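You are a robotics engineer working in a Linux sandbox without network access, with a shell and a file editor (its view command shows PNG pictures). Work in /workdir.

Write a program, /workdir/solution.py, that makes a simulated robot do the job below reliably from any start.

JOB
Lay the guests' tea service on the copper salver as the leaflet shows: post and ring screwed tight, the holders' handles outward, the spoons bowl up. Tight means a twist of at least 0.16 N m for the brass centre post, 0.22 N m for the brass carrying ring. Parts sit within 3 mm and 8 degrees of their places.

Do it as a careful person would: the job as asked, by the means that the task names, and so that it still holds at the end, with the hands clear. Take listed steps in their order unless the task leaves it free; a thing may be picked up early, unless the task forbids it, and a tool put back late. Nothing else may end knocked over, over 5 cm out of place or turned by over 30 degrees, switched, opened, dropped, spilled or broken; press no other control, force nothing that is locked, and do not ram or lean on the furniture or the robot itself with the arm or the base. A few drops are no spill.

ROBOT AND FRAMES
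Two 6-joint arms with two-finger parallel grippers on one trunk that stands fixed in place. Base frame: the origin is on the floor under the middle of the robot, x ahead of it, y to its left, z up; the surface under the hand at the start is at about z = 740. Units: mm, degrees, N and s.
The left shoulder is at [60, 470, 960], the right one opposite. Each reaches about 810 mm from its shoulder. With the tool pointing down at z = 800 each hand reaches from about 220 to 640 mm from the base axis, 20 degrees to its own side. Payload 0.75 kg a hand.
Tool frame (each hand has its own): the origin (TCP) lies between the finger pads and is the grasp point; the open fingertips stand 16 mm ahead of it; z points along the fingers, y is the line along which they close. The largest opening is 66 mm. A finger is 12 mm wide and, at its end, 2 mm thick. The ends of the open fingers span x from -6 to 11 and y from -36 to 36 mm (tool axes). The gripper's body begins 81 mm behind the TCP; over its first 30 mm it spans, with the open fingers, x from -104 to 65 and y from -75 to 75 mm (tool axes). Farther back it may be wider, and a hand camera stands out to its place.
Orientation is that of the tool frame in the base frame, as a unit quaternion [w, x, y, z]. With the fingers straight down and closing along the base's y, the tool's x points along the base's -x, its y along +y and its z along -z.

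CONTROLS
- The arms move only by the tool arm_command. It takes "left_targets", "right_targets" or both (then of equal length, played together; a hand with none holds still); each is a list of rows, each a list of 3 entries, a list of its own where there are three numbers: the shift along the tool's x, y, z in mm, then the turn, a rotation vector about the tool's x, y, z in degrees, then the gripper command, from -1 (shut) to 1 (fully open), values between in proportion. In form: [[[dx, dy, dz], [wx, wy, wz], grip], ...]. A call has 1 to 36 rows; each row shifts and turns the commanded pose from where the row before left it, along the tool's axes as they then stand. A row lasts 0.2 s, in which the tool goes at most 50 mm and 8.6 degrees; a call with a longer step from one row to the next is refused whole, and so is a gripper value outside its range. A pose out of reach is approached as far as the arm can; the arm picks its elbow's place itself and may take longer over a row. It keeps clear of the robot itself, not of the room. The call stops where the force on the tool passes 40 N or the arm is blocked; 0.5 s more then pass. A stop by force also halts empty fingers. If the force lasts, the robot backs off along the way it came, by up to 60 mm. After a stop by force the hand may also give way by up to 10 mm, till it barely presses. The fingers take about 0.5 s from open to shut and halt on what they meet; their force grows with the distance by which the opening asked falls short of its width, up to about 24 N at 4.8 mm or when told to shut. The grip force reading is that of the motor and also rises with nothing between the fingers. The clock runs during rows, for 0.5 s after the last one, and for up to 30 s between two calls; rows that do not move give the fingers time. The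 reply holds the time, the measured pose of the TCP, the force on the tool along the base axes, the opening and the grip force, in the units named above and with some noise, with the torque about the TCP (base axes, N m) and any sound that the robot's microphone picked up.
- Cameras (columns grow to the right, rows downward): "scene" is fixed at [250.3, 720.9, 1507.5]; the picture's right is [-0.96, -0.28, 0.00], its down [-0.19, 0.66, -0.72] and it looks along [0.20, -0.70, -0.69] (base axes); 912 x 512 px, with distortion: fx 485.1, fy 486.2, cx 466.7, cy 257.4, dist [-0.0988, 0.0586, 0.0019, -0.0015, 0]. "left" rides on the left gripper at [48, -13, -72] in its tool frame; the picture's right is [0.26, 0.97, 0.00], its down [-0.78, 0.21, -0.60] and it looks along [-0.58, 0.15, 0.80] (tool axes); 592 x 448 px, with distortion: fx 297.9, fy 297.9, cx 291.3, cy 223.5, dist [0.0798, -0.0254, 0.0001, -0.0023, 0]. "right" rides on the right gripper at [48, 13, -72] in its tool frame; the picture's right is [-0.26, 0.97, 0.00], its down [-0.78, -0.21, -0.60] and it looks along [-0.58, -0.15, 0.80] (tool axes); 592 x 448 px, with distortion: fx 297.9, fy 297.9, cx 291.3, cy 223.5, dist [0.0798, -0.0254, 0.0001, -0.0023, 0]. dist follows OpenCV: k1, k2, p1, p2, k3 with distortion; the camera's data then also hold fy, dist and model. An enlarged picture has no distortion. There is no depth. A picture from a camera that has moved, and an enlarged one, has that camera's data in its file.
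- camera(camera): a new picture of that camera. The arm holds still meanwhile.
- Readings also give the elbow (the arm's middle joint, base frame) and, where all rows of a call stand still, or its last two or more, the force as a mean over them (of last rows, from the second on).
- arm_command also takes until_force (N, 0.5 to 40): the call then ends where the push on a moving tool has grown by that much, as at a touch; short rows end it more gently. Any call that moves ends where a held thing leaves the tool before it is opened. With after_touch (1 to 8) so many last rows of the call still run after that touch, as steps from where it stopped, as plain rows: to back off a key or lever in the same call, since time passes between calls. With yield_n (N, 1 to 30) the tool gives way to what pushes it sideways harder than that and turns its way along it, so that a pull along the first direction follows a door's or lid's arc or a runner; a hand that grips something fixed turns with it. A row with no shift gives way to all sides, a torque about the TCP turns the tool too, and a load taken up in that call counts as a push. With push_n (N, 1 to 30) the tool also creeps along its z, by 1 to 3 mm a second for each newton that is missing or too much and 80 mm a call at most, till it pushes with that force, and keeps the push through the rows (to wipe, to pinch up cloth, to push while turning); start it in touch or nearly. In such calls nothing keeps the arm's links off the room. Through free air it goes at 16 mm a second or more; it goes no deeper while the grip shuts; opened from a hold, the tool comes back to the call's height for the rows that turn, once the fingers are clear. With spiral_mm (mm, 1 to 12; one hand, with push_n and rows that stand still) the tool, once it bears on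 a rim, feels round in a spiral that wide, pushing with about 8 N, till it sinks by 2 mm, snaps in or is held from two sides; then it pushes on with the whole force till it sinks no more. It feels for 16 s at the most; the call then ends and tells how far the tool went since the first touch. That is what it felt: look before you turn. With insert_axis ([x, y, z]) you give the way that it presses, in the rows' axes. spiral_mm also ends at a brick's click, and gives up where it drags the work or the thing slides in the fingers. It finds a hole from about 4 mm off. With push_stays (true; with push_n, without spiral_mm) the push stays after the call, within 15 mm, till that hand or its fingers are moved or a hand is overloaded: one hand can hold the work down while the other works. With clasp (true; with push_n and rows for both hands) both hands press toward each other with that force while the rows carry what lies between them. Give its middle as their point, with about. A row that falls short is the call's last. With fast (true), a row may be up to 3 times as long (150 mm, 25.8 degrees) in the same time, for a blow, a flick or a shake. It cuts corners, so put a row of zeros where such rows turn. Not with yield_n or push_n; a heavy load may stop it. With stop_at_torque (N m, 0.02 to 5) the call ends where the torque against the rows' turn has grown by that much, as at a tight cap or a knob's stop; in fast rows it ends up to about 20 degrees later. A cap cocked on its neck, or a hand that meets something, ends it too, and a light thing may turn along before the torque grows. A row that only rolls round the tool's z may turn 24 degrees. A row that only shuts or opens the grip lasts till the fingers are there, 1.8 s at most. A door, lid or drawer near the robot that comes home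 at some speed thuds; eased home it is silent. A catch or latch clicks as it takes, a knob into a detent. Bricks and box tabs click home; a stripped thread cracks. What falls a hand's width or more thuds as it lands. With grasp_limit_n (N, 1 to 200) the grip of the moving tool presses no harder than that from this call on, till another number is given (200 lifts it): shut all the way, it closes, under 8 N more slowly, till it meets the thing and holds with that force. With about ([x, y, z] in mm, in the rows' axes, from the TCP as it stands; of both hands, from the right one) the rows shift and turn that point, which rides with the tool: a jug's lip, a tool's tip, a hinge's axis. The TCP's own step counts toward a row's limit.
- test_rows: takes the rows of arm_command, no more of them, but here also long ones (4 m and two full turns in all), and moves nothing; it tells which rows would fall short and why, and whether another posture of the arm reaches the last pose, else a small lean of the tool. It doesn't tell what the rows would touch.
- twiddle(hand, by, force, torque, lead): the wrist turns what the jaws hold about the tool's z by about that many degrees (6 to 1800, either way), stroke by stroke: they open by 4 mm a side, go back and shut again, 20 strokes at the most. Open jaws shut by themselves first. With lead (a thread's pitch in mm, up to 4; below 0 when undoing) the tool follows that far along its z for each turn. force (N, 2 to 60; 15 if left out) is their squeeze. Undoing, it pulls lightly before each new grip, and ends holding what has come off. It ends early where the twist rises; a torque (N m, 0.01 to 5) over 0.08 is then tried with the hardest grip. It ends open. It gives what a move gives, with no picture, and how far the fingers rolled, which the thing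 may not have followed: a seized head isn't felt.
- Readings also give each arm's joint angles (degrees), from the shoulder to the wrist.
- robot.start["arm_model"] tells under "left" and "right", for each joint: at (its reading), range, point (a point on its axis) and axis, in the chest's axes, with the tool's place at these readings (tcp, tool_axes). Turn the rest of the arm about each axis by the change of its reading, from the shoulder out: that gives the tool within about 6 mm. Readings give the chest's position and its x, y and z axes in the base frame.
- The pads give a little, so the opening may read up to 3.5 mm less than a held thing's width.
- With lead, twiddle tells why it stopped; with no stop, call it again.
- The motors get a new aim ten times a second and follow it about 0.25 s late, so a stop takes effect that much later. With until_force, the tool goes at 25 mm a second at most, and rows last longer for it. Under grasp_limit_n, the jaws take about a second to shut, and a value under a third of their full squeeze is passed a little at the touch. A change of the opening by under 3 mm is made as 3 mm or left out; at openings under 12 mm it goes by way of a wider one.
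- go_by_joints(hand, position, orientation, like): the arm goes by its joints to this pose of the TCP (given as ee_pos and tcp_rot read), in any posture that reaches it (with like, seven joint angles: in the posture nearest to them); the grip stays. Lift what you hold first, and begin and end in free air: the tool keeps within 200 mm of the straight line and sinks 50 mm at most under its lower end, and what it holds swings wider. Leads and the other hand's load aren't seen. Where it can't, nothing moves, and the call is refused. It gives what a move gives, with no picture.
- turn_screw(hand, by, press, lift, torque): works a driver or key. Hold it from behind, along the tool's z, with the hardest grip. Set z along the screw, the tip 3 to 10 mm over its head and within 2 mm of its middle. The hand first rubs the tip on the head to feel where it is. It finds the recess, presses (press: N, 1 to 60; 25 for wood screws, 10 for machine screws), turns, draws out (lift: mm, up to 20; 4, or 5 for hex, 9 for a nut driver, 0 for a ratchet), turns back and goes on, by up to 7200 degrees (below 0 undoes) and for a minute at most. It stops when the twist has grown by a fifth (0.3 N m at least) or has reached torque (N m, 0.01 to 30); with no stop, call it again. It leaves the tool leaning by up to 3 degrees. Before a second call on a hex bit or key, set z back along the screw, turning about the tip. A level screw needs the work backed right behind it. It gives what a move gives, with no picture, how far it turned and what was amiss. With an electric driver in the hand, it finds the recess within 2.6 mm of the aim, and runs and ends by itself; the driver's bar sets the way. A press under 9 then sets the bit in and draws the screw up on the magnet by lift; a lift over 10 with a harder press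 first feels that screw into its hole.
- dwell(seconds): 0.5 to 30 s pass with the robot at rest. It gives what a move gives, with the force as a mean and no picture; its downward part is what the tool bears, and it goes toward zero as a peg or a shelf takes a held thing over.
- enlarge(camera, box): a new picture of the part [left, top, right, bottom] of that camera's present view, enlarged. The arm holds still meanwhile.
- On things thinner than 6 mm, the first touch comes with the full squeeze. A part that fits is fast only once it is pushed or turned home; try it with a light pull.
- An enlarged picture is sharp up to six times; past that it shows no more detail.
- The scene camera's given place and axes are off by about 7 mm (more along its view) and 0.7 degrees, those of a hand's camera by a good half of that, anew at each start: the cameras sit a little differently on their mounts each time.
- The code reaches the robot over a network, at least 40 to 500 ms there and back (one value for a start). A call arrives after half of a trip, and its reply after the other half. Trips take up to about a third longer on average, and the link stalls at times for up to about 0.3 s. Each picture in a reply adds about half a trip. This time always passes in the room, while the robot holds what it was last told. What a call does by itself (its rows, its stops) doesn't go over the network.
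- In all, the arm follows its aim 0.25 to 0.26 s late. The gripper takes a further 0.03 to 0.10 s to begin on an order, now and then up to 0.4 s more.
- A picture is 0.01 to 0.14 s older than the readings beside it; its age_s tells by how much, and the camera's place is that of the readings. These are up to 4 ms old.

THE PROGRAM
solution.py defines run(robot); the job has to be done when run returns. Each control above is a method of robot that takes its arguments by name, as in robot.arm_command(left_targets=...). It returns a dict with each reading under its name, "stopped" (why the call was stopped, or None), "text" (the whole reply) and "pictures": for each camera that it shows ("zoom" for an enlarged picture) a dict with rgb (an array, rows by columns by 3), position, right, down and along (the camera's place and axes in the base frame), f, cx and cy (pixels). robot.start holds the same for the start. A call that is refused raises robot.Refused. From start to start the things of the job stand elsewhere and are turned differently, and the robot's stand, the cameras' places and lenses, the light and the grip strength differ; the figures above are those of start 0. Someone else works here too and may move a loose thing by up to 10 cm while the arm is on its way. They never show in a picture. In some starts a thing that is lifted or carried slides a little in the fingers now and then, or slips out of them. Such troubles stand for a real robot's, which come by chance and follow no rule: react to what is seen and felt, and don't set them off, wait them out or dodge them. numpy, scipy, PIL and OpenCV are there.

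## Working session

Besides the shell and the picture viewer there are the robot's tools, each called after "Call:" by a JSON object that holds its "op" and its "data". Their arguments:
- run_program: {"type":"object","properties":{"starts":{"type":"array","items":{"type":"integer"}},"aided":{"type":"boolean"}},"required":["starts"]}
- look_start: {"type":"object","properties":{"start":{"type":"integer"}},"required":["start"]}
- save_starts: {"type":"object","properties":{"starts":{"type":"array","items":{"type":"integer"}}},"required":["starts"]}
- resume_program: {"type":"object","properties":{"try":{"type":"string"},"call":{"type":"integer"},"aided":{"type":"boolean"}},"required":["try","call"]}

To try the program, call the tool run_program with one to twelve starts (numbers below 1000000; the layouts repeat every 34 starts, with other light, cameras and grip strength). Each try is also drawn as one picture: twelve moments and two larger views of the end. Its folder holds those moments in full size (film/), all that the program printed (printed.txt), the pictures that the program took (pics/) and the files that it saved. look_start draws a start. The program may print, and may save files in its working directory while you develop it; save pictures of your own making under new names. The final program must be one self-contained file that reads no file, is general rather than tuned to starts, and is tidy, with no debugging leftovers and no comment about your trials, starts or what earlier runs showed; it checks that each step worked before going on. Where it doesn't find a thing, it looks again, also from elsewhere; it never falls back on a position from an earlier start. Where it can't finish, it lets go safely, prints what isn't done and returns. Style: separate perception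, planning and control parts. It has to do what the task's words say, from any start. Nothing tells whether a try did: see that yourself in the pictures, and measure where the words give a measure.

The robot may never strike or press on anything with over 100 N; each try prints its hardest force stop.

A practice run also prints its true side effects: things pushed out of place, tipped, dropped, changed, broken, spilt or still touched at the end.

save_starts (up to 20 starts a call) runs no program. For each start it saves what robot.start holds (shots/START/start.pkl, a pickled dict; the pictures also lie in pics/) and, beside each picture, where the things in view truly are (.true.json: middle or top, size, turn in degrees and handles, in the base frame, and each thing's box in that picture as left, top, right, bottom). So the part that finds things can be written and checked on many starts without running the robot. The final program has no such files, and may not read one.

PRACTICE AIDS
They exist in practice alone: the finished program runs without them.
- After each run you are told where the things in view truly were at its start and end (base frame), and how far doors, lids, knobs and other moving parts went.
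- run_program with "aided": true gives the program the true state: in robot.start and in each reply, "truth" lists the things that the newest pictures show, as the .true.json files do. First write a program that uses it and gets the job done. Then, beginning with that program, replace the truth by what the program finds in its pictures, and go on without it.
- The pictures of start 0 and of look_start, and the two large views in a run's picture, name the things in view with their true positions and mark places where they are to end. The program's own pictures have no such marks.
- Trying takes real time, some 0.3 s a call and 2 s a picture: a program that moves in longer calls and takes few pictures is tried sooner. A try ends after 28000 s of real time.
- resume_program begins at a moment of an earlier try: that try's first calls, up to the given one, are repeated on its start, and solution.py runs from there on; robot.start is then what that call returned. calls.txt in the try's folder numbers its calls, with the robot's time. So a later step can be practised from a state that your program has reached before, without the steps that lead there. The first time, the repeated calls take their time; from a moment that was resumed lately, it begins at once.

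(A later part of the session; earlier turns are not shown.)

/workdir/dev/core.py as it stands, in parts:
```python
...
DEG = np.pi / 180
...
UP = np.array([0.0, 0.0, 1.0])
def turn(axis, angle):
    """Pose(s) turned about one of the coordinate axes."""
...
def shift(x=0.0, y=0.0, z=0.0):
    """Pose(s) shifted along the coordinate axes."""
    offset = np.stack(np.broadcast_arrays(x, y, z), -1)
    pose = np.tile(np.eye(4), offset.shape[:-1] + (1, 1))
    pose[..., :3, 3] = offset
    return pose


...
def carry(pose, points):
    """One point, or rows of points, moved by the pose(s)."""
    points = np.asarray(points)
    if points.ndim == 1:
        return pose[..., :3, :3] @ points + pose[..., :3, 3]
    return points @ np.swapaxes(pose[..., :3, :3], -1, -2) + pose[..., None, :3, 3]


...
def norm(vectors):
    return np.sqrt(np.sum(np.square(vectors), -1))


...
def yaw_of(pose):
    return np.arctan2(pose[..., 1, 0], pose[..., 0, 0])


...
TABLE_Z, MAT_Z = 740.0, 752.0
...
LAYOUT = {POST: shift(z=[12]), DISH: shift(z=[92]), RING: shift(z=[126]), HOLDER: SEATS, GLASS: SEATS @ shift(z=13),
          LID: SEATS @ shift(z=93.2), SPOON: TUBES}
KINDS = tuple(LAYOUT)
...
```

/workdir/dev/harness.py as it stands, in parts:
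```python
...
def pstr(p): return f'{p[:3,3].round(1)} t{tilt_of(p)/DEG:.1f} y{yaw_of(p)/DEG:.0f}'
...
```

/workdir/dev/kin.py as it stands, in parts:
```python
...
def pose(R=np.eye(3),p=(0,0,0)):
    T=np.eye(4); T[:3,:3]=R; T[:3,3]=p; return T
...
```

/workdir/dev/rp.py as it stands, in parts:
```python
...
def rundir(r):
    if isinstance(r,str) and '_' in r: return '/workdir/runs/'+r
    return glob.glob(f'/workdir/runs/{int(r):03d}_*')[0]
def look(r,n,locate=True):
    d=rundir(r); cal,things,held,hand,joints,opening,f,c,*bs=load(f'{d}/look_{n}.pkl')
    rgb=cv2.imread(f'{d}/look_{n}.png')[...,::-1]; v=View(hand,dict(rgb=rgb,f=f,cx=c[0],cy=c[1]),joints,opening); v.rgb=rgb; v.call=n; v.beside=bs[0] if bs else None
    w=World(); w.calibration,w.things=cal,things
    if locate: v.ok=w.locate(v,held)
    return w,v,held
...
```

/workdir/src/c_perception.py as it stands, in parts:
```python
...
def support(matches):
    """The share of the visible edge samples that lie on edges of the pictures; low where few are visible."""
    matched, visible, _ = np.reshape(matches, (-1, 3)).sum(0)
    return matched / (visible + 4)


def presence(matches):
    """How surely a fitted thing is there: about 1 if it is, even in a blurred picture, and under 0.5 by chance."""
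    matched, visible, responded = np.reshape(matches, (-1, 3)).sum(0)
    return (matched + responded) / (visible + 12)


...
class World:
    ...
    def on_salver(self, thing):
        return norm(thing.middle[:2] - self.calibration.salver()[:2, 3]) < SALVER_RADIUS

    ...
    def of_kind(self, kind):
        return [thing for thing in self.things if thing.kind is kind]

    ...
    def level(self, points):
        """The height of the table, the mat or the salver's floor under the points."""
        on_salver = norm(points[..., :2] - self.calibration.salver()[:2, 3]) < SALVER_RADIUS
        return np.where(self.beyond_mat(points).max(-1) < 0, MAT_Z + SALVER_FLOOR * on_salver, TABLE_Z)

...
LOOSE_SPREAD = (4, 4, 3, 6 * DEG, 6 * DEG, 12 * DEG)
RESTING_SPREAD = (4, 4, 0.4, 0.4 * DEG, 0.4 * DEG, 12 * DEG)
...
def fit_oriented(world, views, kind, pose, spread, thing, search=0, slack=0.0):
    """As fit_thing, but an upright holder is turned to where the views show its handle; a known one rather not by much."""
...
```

View /workdir/v/m.png

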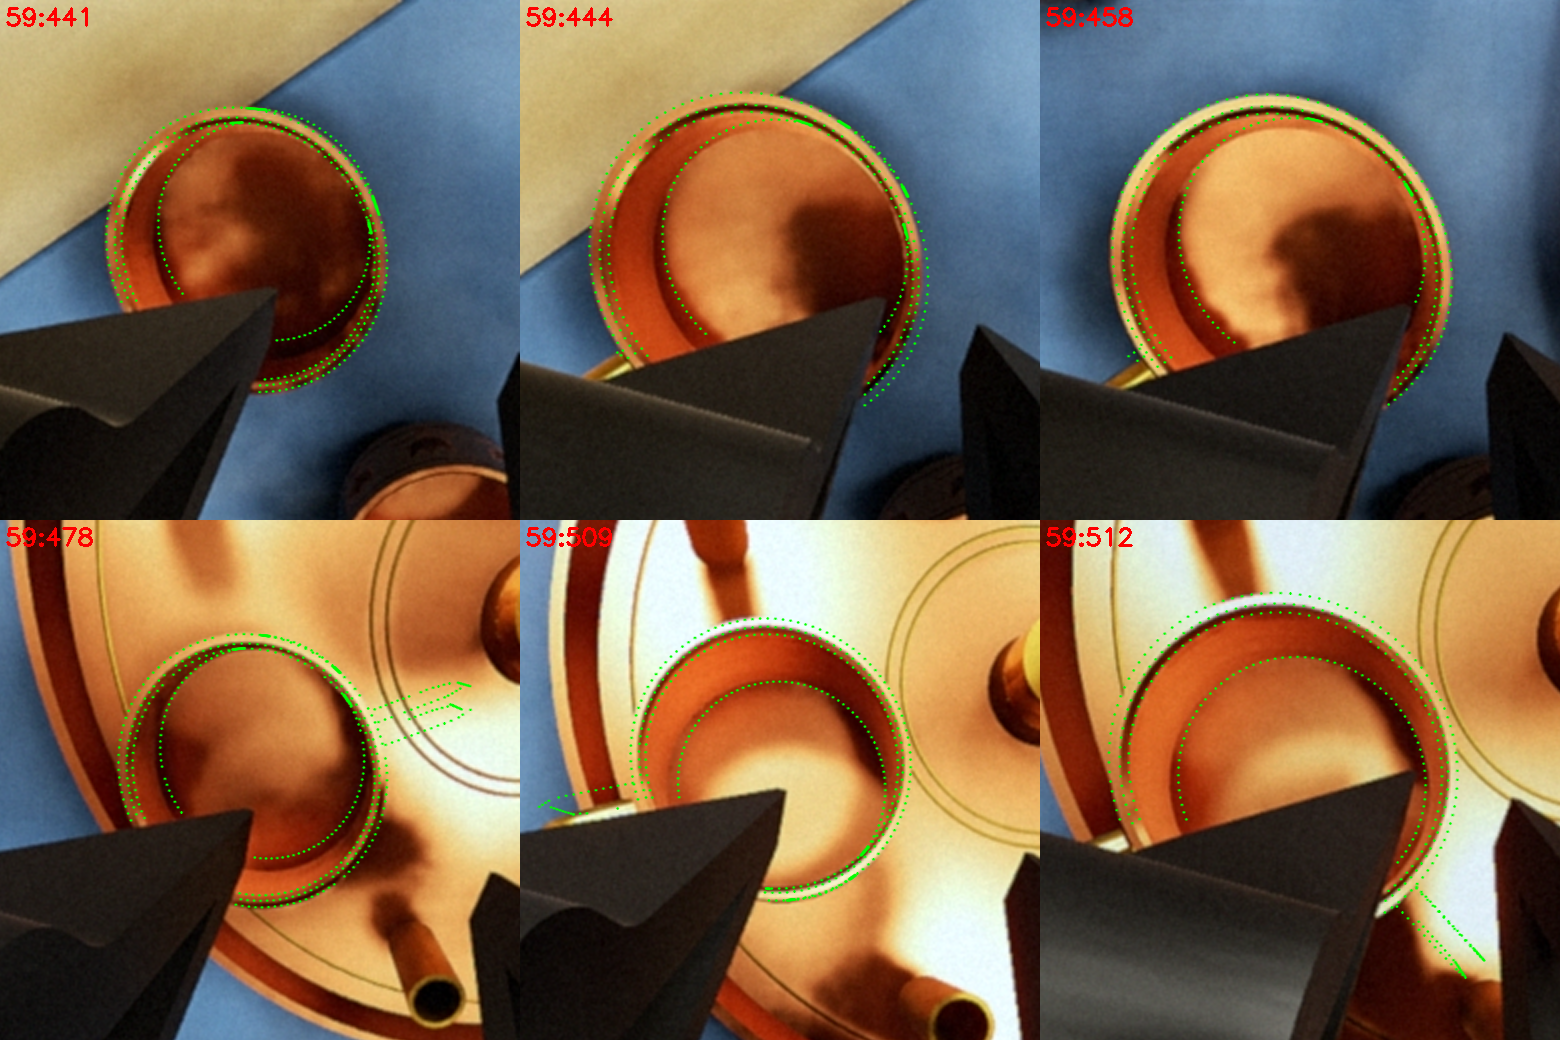

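```bash
cd /workdir/dev; cat > t83.py <<'E'
from rp import *
import re
for r in sys.argv[1:]:
    L=open(rundir(r)+'/out.txt').read().split('\n')
    for i,l in enumerate(L):
        m=re.match(r'\[(\d+) .*(refine|seated) (holder|lid|glass|dish|post) \[([^\]]*)\] t(\S+)',l)
        if not m or not ('locate' in L[i-1] and 'True' in L[i-1]) or not 1.5<float(m.group(5))<25: continue
        n=int(m.group(1)); kind={k.name:k for k in KINDS}[m.group(3)]
        w,v,held=look(r,n); at=np.array(m.group(4).split(),float)
        if not w.of_kind(kind): continue
        t=min(w.of_kind(kind),key=lambda t:norm(t.pose[:3,3]-at))
        if norm(t.pose[:3,3]-at)>15: continue
        seated=m.group(2)=='seated'
        p,mf=fit_oriented(w,[v],kind,t.pose,(2,2,3,3*DEG,3*DEG,6*DEG) if seated else LOOSE_SPREAD,t,300)
        z=MAT_Z+LAYOUT[kind][0,2,3] if (seated or w.on_salver(t)) else w.level(t.middle)
        flat=shift(*carry(t.pose,kind.height/2*UP)[:2],z)@turn(Z,yaw_of(t.pose))
        q,mr=fit_oriented(w,[v],kind,flat,RESTING_SPREAD,t,300)
        print(r[-2:],n,m.group(2),kind.name,'log t',m.group(5),'before',pstr(t.pose),'| free',pstr(p),round(support(mf),2),round(presence(mf),2),'| flat',pstr(q),round(support(mr),2),round(presence(mr),2),flush=True)
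E
(python3 t83.py 038_start59 038_start60 038_start61 036_start52 036_start53 036_start54 034_start46 034_start47> _0.txt 2>&1 &  python3 t83.py 038_start62 038_start63 036_start55 036_start56 036_start57 034_start48 034_start49 034_start50 > _1.txt 2>&1; wait); cat _0.txt _1.txt | sed 's/  */ /g; s/\[ /[/g' | cut -c1-190
```

```text
59 441 refine holder log t 4.5 before [571.4 213.4 752.1] t0.8 y90 | free [574.7 212.3 751.7] t6.9 y90 0.64 1.16 | flat [570.7 215.1 751.5] t0.4 y90 0.62 1.11
59 444 refine holder log t 5.7 before [572.6 212.8 754.3] t4.5 y89 | free [573.3 211.7 754.6] t6.9 y89 0.69 1.23 | flat [571. 215.6 751.7] t0.2 y90 0.68 1.16
59 455 refine holder log t 5.5 before [485.6 214. 752.6] t0.1 y90 | free [484.5 211.9 754. ] t5.5 y90 0.64 1.18 | flat [484.8 215.4 751.5] t0.2 y90 0.68 1.18
59 458 refine holder log t 7.3 before [484.9 211.8 753.9] t5.5 y90 | free [487.6 211.1 752. ] t7.3 y90 0.68 1.21 | flat [485.5 214. 751.6] t1.2 y91 0.41 0.92
59 478 seated holder log t 4.4 before [489.6 38.5 756. ] t0.5 y-0 | free [489.5 38.1 755.6] t4.4 y173 0.62 1.05 | flat [491. 41. 755.3] t0.4 y173 0.54 0.94
59 509 refine holder log t 3.0 before [489.9 40.6 755.3] t0.3 y-7 | free [488.1 41.2 754.5] t2.9 y-11 0.58 1.05 | flat [490. 41.8 754.8] t0.1 y-9 0.55 1.02
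59 512 refine holder log t 3.1 before [488.1 40.8 754.3] t3.0 y-11 | free [488.8 41. 755.7] t3.1 y104 0.49 0.83 | flat [490.2 42.2 755.7] t0.2 y104 0.42 0.77
59 576 refine holder log t 2.5 before [401. 213.4 752.2] t0.9 y90 | free [400.4 214. 752. ] t2.4 y90 0.67 1.21 | flat [399.8 212.6 751.8] t0.1 y91 0.62 1.16
59 639 seated holder log t 3.9 before [410.6 118.7 756. ] t0.2 y89 | free [411. 117.1 755.9] t3.9 y91 0.66 1.16 | flat [410.9 119.8 755.7] t0.2 y89 0.66 1.13
60 389 refine holder log t 2.4 before [629.4 360.5 751.7] t1.3 y89 | free [630.5 359.9 750.9] t2.4 y84 0.8 1.3 | flat [628.3 359.9 751.5] t0.8 y89 0.77 1.31
60 417 refine holder log t 4.6 before [542.4 359.9 751.5] t0.3 y89 | free [544.7 360.4 751.1] t2.9 y89 0.82 1.34 | flat [542.6 361.1 751.1] t0.4 y89 0.71 1.22
60 420 refine holder log t 7.6 before [543.7 357.9 751.5] t4.6 y89 | free [545.6 356. 750.9] t7.6 y85 0.73 1.24 | flat [543. 360.8 751.5] t0.2 y83 0.68 1.12
60 489 refine holder log t 2.7 before [391.8 -16.3 751.9] t0.6 y36 | free [391.7 -14.5 751.4] t2.2 y36 0.71 1.23 | flat [391.6 -15.8 751.6] t0.2 y37 0.64 1.17
60 515 seated holder log t 1.7 before [490.8 244.4 755.8] t0.8 y89 | free [490.4 243.8 755.6] t1.7 y89 0.75 1.25 | flat [491.3 244.5 755.6] t0.1 y89 0.7 1.2
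60 522 refine holder log t 3.5 before [394.9 394.6 751.8] t0.0 y88 | free [395.4 395.8 751.6] t2.2 y87 0.71 1.25 | flat [395.1 394.5 751.9] t0.2 y88 0.64 1.19
60 785 refine lid log t 7.4 before [537.8 -218.5 739.4] t7.5 y-0 | free [539.2 -218.1 742.5] t7.4 y0 0.88 1.39 | flat [540.1 -218.8 740. ] t0.1 y-0 0.45 0.87
60 788 refine lid log t 7.2 before [539.2 -218.1 742.5] t7.4 y0 | free [539. -218.5 742.9] t7.2 y0 0.89 1.41 | flat [539.5 -219. 740. ] t0.2 y0 0.54 0.88
61 479 seated holder log t 2.1 before [464.4 79.3 755. ] t0.3 y-91 | free [465.8 79.7 754.7] t2.1 y-91 0.59 1.09 | flat [465.1 79.5 755.1] t1.1 y-91 0.53 1.03
61 513 refine holder log t 4.9 before [583.4 363.5 752.3] t0.5 y90 | free [584.4 364.2 751. ] t2.6 y91 0.56 1.1 | flat [583.6 362.9 751.6] t0.9 y91 0.53 1.08
61 516 refine holder log t 4.0 before [584.8 360.9 751.6] t4.9 y91 | free [585.2 362. 751.8] t4.2 y91 0.64 1.19 | flat [583.6 363.1 751.1] t1.1 y90 0.61 1.15
61 540 seated holder log t 2.6 before [384.6 160.2 754.8] t0.5 y179 | free [388.6 161.5 756.3] t5.3 y178 0.46 0.92 | flat [384.8 161.6 756. ] t0.3 y179 0.47 0.94
61 586 seated glass log t 1.7 before [546.7 155.8 767.8] t0.3 y-84 | free [545.9 155.8 767.4] t0.4 y-84 0.57 1.03 | flat [546.9 156. 769. ] t0.1 y-84 0.48 0.94
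61 588 refine glass log t 2.1 before [546.1 153.1 767.4] t1.7 y-84 | free [546.5 155. 767.8] t0.3 y-85 0.57 1.04 | flat [546.9 155.5 768.9] t0.3 y-84 0.52 0.98
52 400 refine holder log t 4.3 before [577.3 261.3 752.3] t0.1 y90 | free [576.7 265.7 754.3] t2.2 y89 0.83 1.38 | flat [576.2 266.3 753.7] t0.6 y89 0.77 1.31
52 403 refine holder log t 3.0 before [575.8 264.1 755.3] t4.3 y93 | free [577.5 265.6 753.1] t2.5 y93 0.86 1.38 | flat [576.2 265.1 753.1] t0.7 y93 0.81 1.33
52 481 refine holder log t 2.6 before [341.6 -114. 752.3] t0.2 y29 | free [343.4 -117.6 754.1] t2.4 y25 0.79 1.29 | flat [342.2 -117.1 751.8] t0.8 y25 0.65 1.13
52 484 refine holder log t 3.0 before [344.3 -117.1 753.8] t2.6 y21 | free [342.3 -116.6 753.7] t2.5 y21 0.87 1.39 | flat [343.8 -117.1 750.7] t0.7 y21 0.61 1.1
52 505 seated holder log t 2.6 before [523.9 65.9 755.1] t0.4 y-3 | free [522.7 64.8 754.3] t2.6 y-3 0.77 1.25 | flat [524.5 65.7 754.6] t0.5 y-3 0.71 1.17
52 557 seated holder log t 3.2 before [448. 147.7 757. ] t0.2 y87 | free [448.1 145.8 756.9] t3.8 y87 0.76 1.26 | flat [448.4 148.4 756. ] t0.2 y87 0.7 1.21
53 477 refine holder log t 2.8 before [493.2 361. 751.8] t0.3 y89 | free [489.6 363.3 750. ] t2.8 y89 0.78 1.32 | flat [491.2 362.4 750.8] t0.4 y90 0.74 1.28
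53 480 refine holder log t 2.2 before [489.7 363.2 750. ] t2.8 y89 | free [491.1 363.4 750.6] t1.8 y89 0.75 1.24 | flat [491.5 362.5 751.1] t0.3 y88 0.71 1.19
53 508 refine holder log t 2.9 before [578.5 360.6 751.8] t0.2 y89 | free [576.8 362.8 750.5] t2.2 y89 0.78 1.31 | flat [577.5 361.6 751.1] t0.2 y90 0.77 1.31
53 677 refine lid log t 18.7 before [273. -143.1 743.3] t20.0 y-0 | free [271. -141.7 747.3] t18.7 y0 0.76 1.27 | flat [270.6 -143.1 740.1] t0.0 y-0 0.25 0.56
53 964 seated post log t 4.2 before [444.5 164.7 764.1] t0.7 y-155 | free [444.5 164.5 764.3] t1.0 y-155 0.76 0.99 | flat [444.8 164.6 764. ] t0.1 y-155 0.84 1.08
54 509 refine holder log t 6.7 before [387.1 -14.2 755.7] t0.0 y90 | free [388.3 -13.5 756.4] t3.1 y-94 0.57 1.06 | flat [386.2 -13.7 755.7] t0.2 y-92 0.53 1.0
54 541 refine holder log t 2.1 before [286.3 -131. 751.8] t0.3 y-91 | free [285.9 -129.8 751.7] t2.1 y-91 0.6 1.13 | flat [285.8 -131. 751.6] t0.6 y-91 0.55 1.08
54 544 refine holder log t 2.5 before [286. -129.8 751.7] t2.1 y-91 | free [286. -129. 751.8] t2.6 y-91 0.57 1.1 | flat [286.1 -130.4 751.9] t0.6 y-91 0.55 1.08
54 565 seated holder log t 3.0 before [385.7 -13.3 756.7] t0.3 y-90 | free [387.2 -16.7 755.3] t3.5 y-90 0.47 0.96 | flat [385.5 -14.8 755.6] t0.9 y-91 0.5 0.98
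54 600 refine holder log t 4.3 before [347.8 260.3 751.9] t0.3 y90 | free [348.2 258.6 752.5] t3.4 y91 0.78 1.34 | flat [346.8 260.2 751.7] t0.5 y91 0.73 1.28
54 603 refine holder log t 3.0 before [348.6 258. 752.8] t4.3 y91 | free [348.3 259. 752. ] t3.0 y91 0.73 1.29 | flat [346.6 260. 751.8] t0.2 y90 0.68 1.22
54 624 seated holder log t 2.8 before [387.9 144.5 756. ] t0.4 y90 | free [388.2 141.2 756.4] t4.1 y91 0.79 1.3 | flat [387.4 143.9 755.5] t0.5 y90 0.72 1.22
54 642 seated post log t 2.7 before [387.8 64.8 763.3] t0.1 y-8 | free [387.8 67. 764. ] t1.2 y-8 0.78 0.95 | flat [387.8 66.5 764. ] t0.0 y-8 0.76 0.93
54 1101 seated post log t 3.6 before [388. 66.8 764.8] t2.7 y-8 | free [391.8 69.5 763.2] t4.3 y-8 0.71 0.91 | flat [391.9 68.8 764. ] t0.1 y-8 0.74 0.97
46 443 refine holder log t 2.9 before [452.8 315.9 752.4] t0.3 y89 | free [450.3 316.9 750.3] t3.0 y89 0.84 1.39 | flat [452.3 316.7 751.6] t0.6 y89 0.77 1.31
46 446 refine holder log t 2.9 before [450.3 316.8 750.4] t2.9 y89 | free [450. 317.2 750.2] t3.0 y89 0.78 1.32 | flat [451. 316.7 752.3] t0.3 y89 0.47 0.98
62 482 refine holder log t 2.8 before [453.1 314.4 752. ] t0.8 y90 | free [451.3 315.4 750.5] t2.8 y90 0.8 1.35 | flat [453.5 315.3 751.8] t0.6 y90 0.75 1.3
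62 559 refine holder log t 2.2 before [626.8 314.1 751.9] t0.9 y90 | free [625.6 315.6 751. ] t2.2 y89 0.76 1.3 | flat [625.5 314.5 751.1] t0.3 y90 0.69 1.23
63 705 refine lid log t 18.7 before [495.8 -251.7 746.2] t19.7 y0 | free [495.6 -252.9 746.4] t18.7 y-0 0.87 1.37 | flat [495.8 -257.8 740. ] t0.0 y0 0.34 0.6
63 708 refine lid log t 18.3 before [495.6 -252.9 746.4] t18.7 y-0 | free [496.1 -253.1 746.6] t18.3 y-1 0.84 1.34 | flat [496.4 -258.2 740.1] t0.2 y-0 0.33 0.6
55 95 seated post log t 2.1 before [469.3 94.4 769. ] t0.3 y-51 | free [468. 90. 765.8] t1.5 y-51 0.59 0.95 | flat [468.7 92.7 764.3] t0.5 y-51 0.67 1.02
55 98 seated post log t 2.2 before [466.8 89.9 764.8] t2.1 y-51 | free [469.7 86.4 764.5] t3.1 y-51 0.51 0.84 | flat [467.5 92.4 764.1] t0.2 y-51 0.65 0.98
55 422 refine holder log t 3.5 before [634.7 266.9 752. ] t0.3 y96 | free [635.3 267.6 751.2] t3.6 y96 0.64 1.18 | flat [633.4 266.4 751.8] t0.9 y96 0.56 1.08
55 448 seated holder log t 3.9 before [553.2 95.8 754.5] t5.3 y2 | free [552.6 95.8 755. ] t4.1 y-3 0.62 1.12 | flat [553.4 99. 755.5] t0.9 y-4 0.51 0.99
55 502 refine holder log t 3.3 before [547.2 269.3 752.3] t0.5 y95 | free [548.2 267.8 752.8] t3.1 y87 0.68 1.23 | flat [547.9 269.4 752.1] t0.4 y87 0.61 1.14
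55 530 refine holder log t 5.8 before [400.2 -111.5 752.5] t0.7 y-41 | free [398. -110.5 751.4] t2.7 y52 0.81 1.34 | flat [397.8 -112.1 751.2] t0.6 y52 0.76 1.3
55 612 refine holder log t 3.4 before [461.6 266.7 752.4] t0.7 y90 | free [459.9 266.8 753.5] t4.3 y91 0.57 1.13 | flat [460.5 269.3 752.5] t0.6 y91 0.49 1.04
55 622 refine holder log t 5.0 before [345.7 243.3 751.9] t0.2 y95 | free [347.2 244.1 755.2] t0.9 y97 0.48 1.01 | flat [346.5 244.1 751.8] t0.7 y97 0.47 0.99
55 625 refine holder log t 5.6 before [347.3 241. 755.5] t5.0 y94 | free [347.5 240.3 754.9] t5.5 y97 0.55 1.08 | flat [346.9 243.9 752.2] t0.1 y96 0.47 0.98
55 647 refine holder log t 3.5 before [460.6 267.4 752.2] t3.4 y91 | free [460.8 260.8 754.8] t10.5 y91 0.54 1.11 | flat [460.6 268. 752.8] t0.2 y91 0.48 1.03
55 650 refine holder log t 3.4 before [461.6 265.8 751.6] t3.5 y90 | free [461.4 265.4 750.8] t3.5 y89 0.56 1.12 | flat [461.3 267.8 751.7] t1.5 y90 0.45 1.0
55 669 seated holder log t 2.1 before [392.1 89.9 756.5] t0.5 y-178 | free [392.2 91.2 755.6] t3.8 y-177 0.55 1.05 | flat [390.6 90.9 756. ] t0.7 y-176 0.51 1.02
55 695 refine holder log t 3.0 before [550.5 92.4 753.6] t1.4 y-7 | free [549.5 92.9 754.7] t3.1 y-11 0.53 0.97 | flat [550.8 94. 754.8] t0.6 y-10 0.52 0.96
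55 852 refine lid log t 18.5 before [464.7 -300.5 746.3] t19.6 y0 | free [465.7 -301.9 747.2] t18.5 y-1 0.81 1.27 | flat [466.5 -308.3 739.9] t0.1 y0 0.34 0.58
55 1277 seated post log t 1.6 before [469.8 91.5 763.8] t0.9 y66 | free [469. 90.7 764.7] t1.8 y66 0.44 0.5 | flat [469. 90.5 764. ] t0.0 y66 0.46 0.53
56 407 refine holder log t 3.7 before [321.2 365.6 751.9] t0.6 y91 | free [322.1 366.1 752. ] t2.4 y90 0.73 1.26 | flat [321.1 365.5 751.8] t0.6 y91 0.63 1.16
56 410 refine holder log t 2.8 before [323.2 365.4 752.6] t3.7 y90 | free [322.2 366.3 752.1] t2.8 y91 0.67 1.17 | flat [320.5 365.4 751.8] t0.4 y90 0.65 1.16
56 468 seated holder log t 3.2 before [445.5 87.6 755.4] t0.3 y-90 | free [447.2 88.3 754.8] t2.6 y-90 0.68 1.18 | flat [445.4 88.1 755.2] t0.4 y-90 0.64 1.14
56 491 seated holder log t 2.9 before [446.6 246.7 756.1] t0.5 y90 | free [448.4 247.7 755.9] t2.8 y91 0.66 1.14 | flat [447.1 246.7 755.6] t0.2 y90 0.62 1.1
56 562 seated post log t 4.2 before [446.8 167.5 762.8] t0.3 y-31 | free [446.1 166.9 763.7] t0.3 y-30 0.79 1.13 | flat [446.1 166.9 764. ] t0.1 y-31 0.75 1.09
56 586 seated glass log t 2.5 before [525.7 167.5 768.2] t0.1 y104 | free [524.7 167.3 767.7] t1.0 y104 0.62 1.11 | flat [525. 167.4 768.5] t0.3 y104 0.6 1.08
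56 590 refine glass log t 1.8 before [522.3 168.9 768.2] t2.5 y104 | free [524.2 171. 768.3] t2.4 y104 0.68 1.19 | flat [526.2 168.7 768.9] t0.2 y104 0.56 1.09
56 593 refine glass log t 1.7 before [524.7 170.6 767.8] t1.8 y105 | free [525.6 169.4 767.8] t0.8 y103 0.66 1.18 | flat [525.8 168.5 768.2] t0.1 y104 0.57 1.09
56 604 refine glass log t 3.4 before [524.9 169.6 767.8] t1.7 y-90 | free [528.5 170.6 768. ] t2.6 y-91 0.71 1.14 | flat [526.9 168. 768.4] t0.2 y-90 0.54 0.98
56 1076 seated post log t 3.8 before [449.5 166.8 764.2] t4.2 y-31 | free [449.6 165.4 763.7] t3.0 y-31 0.59 0.85 | flat [448.6 165.5 764.1] t0.0 y-26 0.79 1.06
56 1334 refine holder log t 10.8 before [388.8 337.6 751.9] t0.2 y163 | free [397. 335.1 753.1] t12.0 y163 0.1 0.07 | flat [384.2 335.5 751.9] t0.1 y163 0.09 0.03
57 533 refine holder log t 3.6 before [488.7 208.5 752.2] t0.1 y90 | free [489.4 206.4 752.4] t4.2 y90 0.78 1.35 | flat [489.2 209.1 751.7] t0.4 y90 0.69 1.26
57 536 refine holder log t 2.9 before [489.2 206.7 752.3] t3.6 y90 | free [490.1 208. 752.1] t2.1 y90 0.69 1.25 | flat [489.2 209. 751.8] t0.3 y90 0.67 1.22
57 1102 refine glass log t 3.0 before [410. -34.2 769.5] t3.9 y23 | free [411.1 -37.1 771.2] t3.3 y23 0.74 1.2 | flat [410.7 -40.8 768.9] t0.3 y23 0.85 1.27
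57 1105 refine glass log t 3.2 before [411.5 -37.8 771.1] t3.0 y20 | free [412.1 -36.9 771.6] t4.0 y21 0.76 1.22 | flat [410.7 -40.4 768.7] t0.4 y20 0.79 1.22
57 1124 seated glass log t 2.8 before [415.9 -37.8 770. ] t0.8 y173 | free [413.6 -37.2 770.6] t2.8 y174 0.8 1.22 | flat [412.7 -40.5 768.9] t0.2 y174 0.71 1.14
48 493 refine holder log t 3.1 before [618.5 268.6 751.6] t0.1 y90 | free [619.4 267.3 751.5] t3.2 y90 0.81 1.35 | flat [618. 268.7 751.4] t0.7 y90 0.76 1.28
48 601 refine holder log t 3.4 before [360.9 266.9 751.7] t0.2 y91 | free [360.3 265.4 751.4] t3.4 y91 0.73 1.26 | flat [361.4 267.3 751.6] t0.5 y91 0.64 1.19
48 604 refine holder log t 3.3 before [360.3 265.4 751.4] t3.4 y91 | free [360.3 265.8 751.3] t3.3 y91 0.7 1.24 | flat [361.1 267.7 751.6] t0.2 y90 0.67 1.22
48 628 refine holder log t 3.6 before [532.7 268.5 752.7] t0.4 y91 | free [533.9 269.5 752.1] t2.4 y91 0.7 1.24 | flat [532.9 268.2 752. ] t0.4 y91 0.68 1.24
48 631 refine holder log t 3.5 before [532.9 266.1 752.5] t3.6 y91 | free [532.5 266.2 752.1] t3.4 y94 0.66 1.2 | flat [532.8 268.4 752. ] t0.2 y92 0.63 1.18
48 781 refine lid log t 22.6 before [329.1 -248.9 750.7] t23.4 y1 | free [326.1 -250. 747. ] t22.6 y1 0.94 1.44 | flat [323.5 -249.9 740. ] t0.1 y1 0.26 0.52
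48 849 seated lid log t 1.6 before [461.3 12.2 847.3] t0.3 y123 | free [461.4 11.5 847.5] t1.6 y123 0.73 1.14 | flat [460.6 11.1 848.8] t0.3 y123 0.65 1.05
49 516 refine holder log t 3.0 before [677.2 368.7 751.8] t0.3 y89 | free [677.2 367.2 751. ] t3.1 y88 0.81 1.37 | flat [677. 369.2 750.9] t0.5 y88 0.73 1.26
49 519 refine holder log t 3.3 before [677.1 367.2 751. ] t3.0 y90 | free [677.6 366.9 751.2] t3.4 y86 0.77 1.27 | flat [677.1 369. 750.8] t0.3 y88 0.73 1.24
49 543 refine holder log t 2.6 before [414.1 355.3 752. ] t0.3 y118 | free [415.6 354.8 752.1] t2.8 y120 0.8 1.34 | flat [414.2 355.9 751.6] t0.2 y124 0.64 1.13
49 546 refine holder log t 3.2 before [415.4 354.8 752. ] t2.6 y120 | free [415.8 354.2 752. ] t3.4 y118 0.74 1.28 | flat [414.2 355.8 751.8] t0.2 y119 0.64 1.17
50 401 refine holder log t 3.0 before [522.7 363.1 752. ] t0.2 y90 | free [519.7 362.7 751.4] t3.1 y90 0.73 1.26 | flat [521.5 364. 751.2] t0.4 y90 0.76 1.28
50 404 refine holder log t 2.5 before [522.8 365.2 751. ] t3.0 y91 | free [521.6 365.3 750.8] t2.1 y92 0.65 1.17 | flat [521.3 364.1 751.3] t0.1 y90 0.59 1.11
50 427 refine holder log t 2.1 before [436.2 363.3 752.4] t0.4 y90 | free [435.3 364.6 751.5] t2.3 y90 0.74 1.27 | flat [436.2 363.4 751.7] t0.1 y90 0.69 1.25
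```

```bash
cd /workdir; ls; wc -l src/*
```

```text
build.py
dev
geo.py
lay.py
montage.py
pics
runs
shots
solution.py
src
src_027
src_034
src_036
src_038
start0
v
   197 src/a_geometry.py
   345 src/b_models.py
   760 src/c_perception.py
   531 src/d_planning.py
   217 src/e_control.py
   562 src/f_job.py
  2612 total
```

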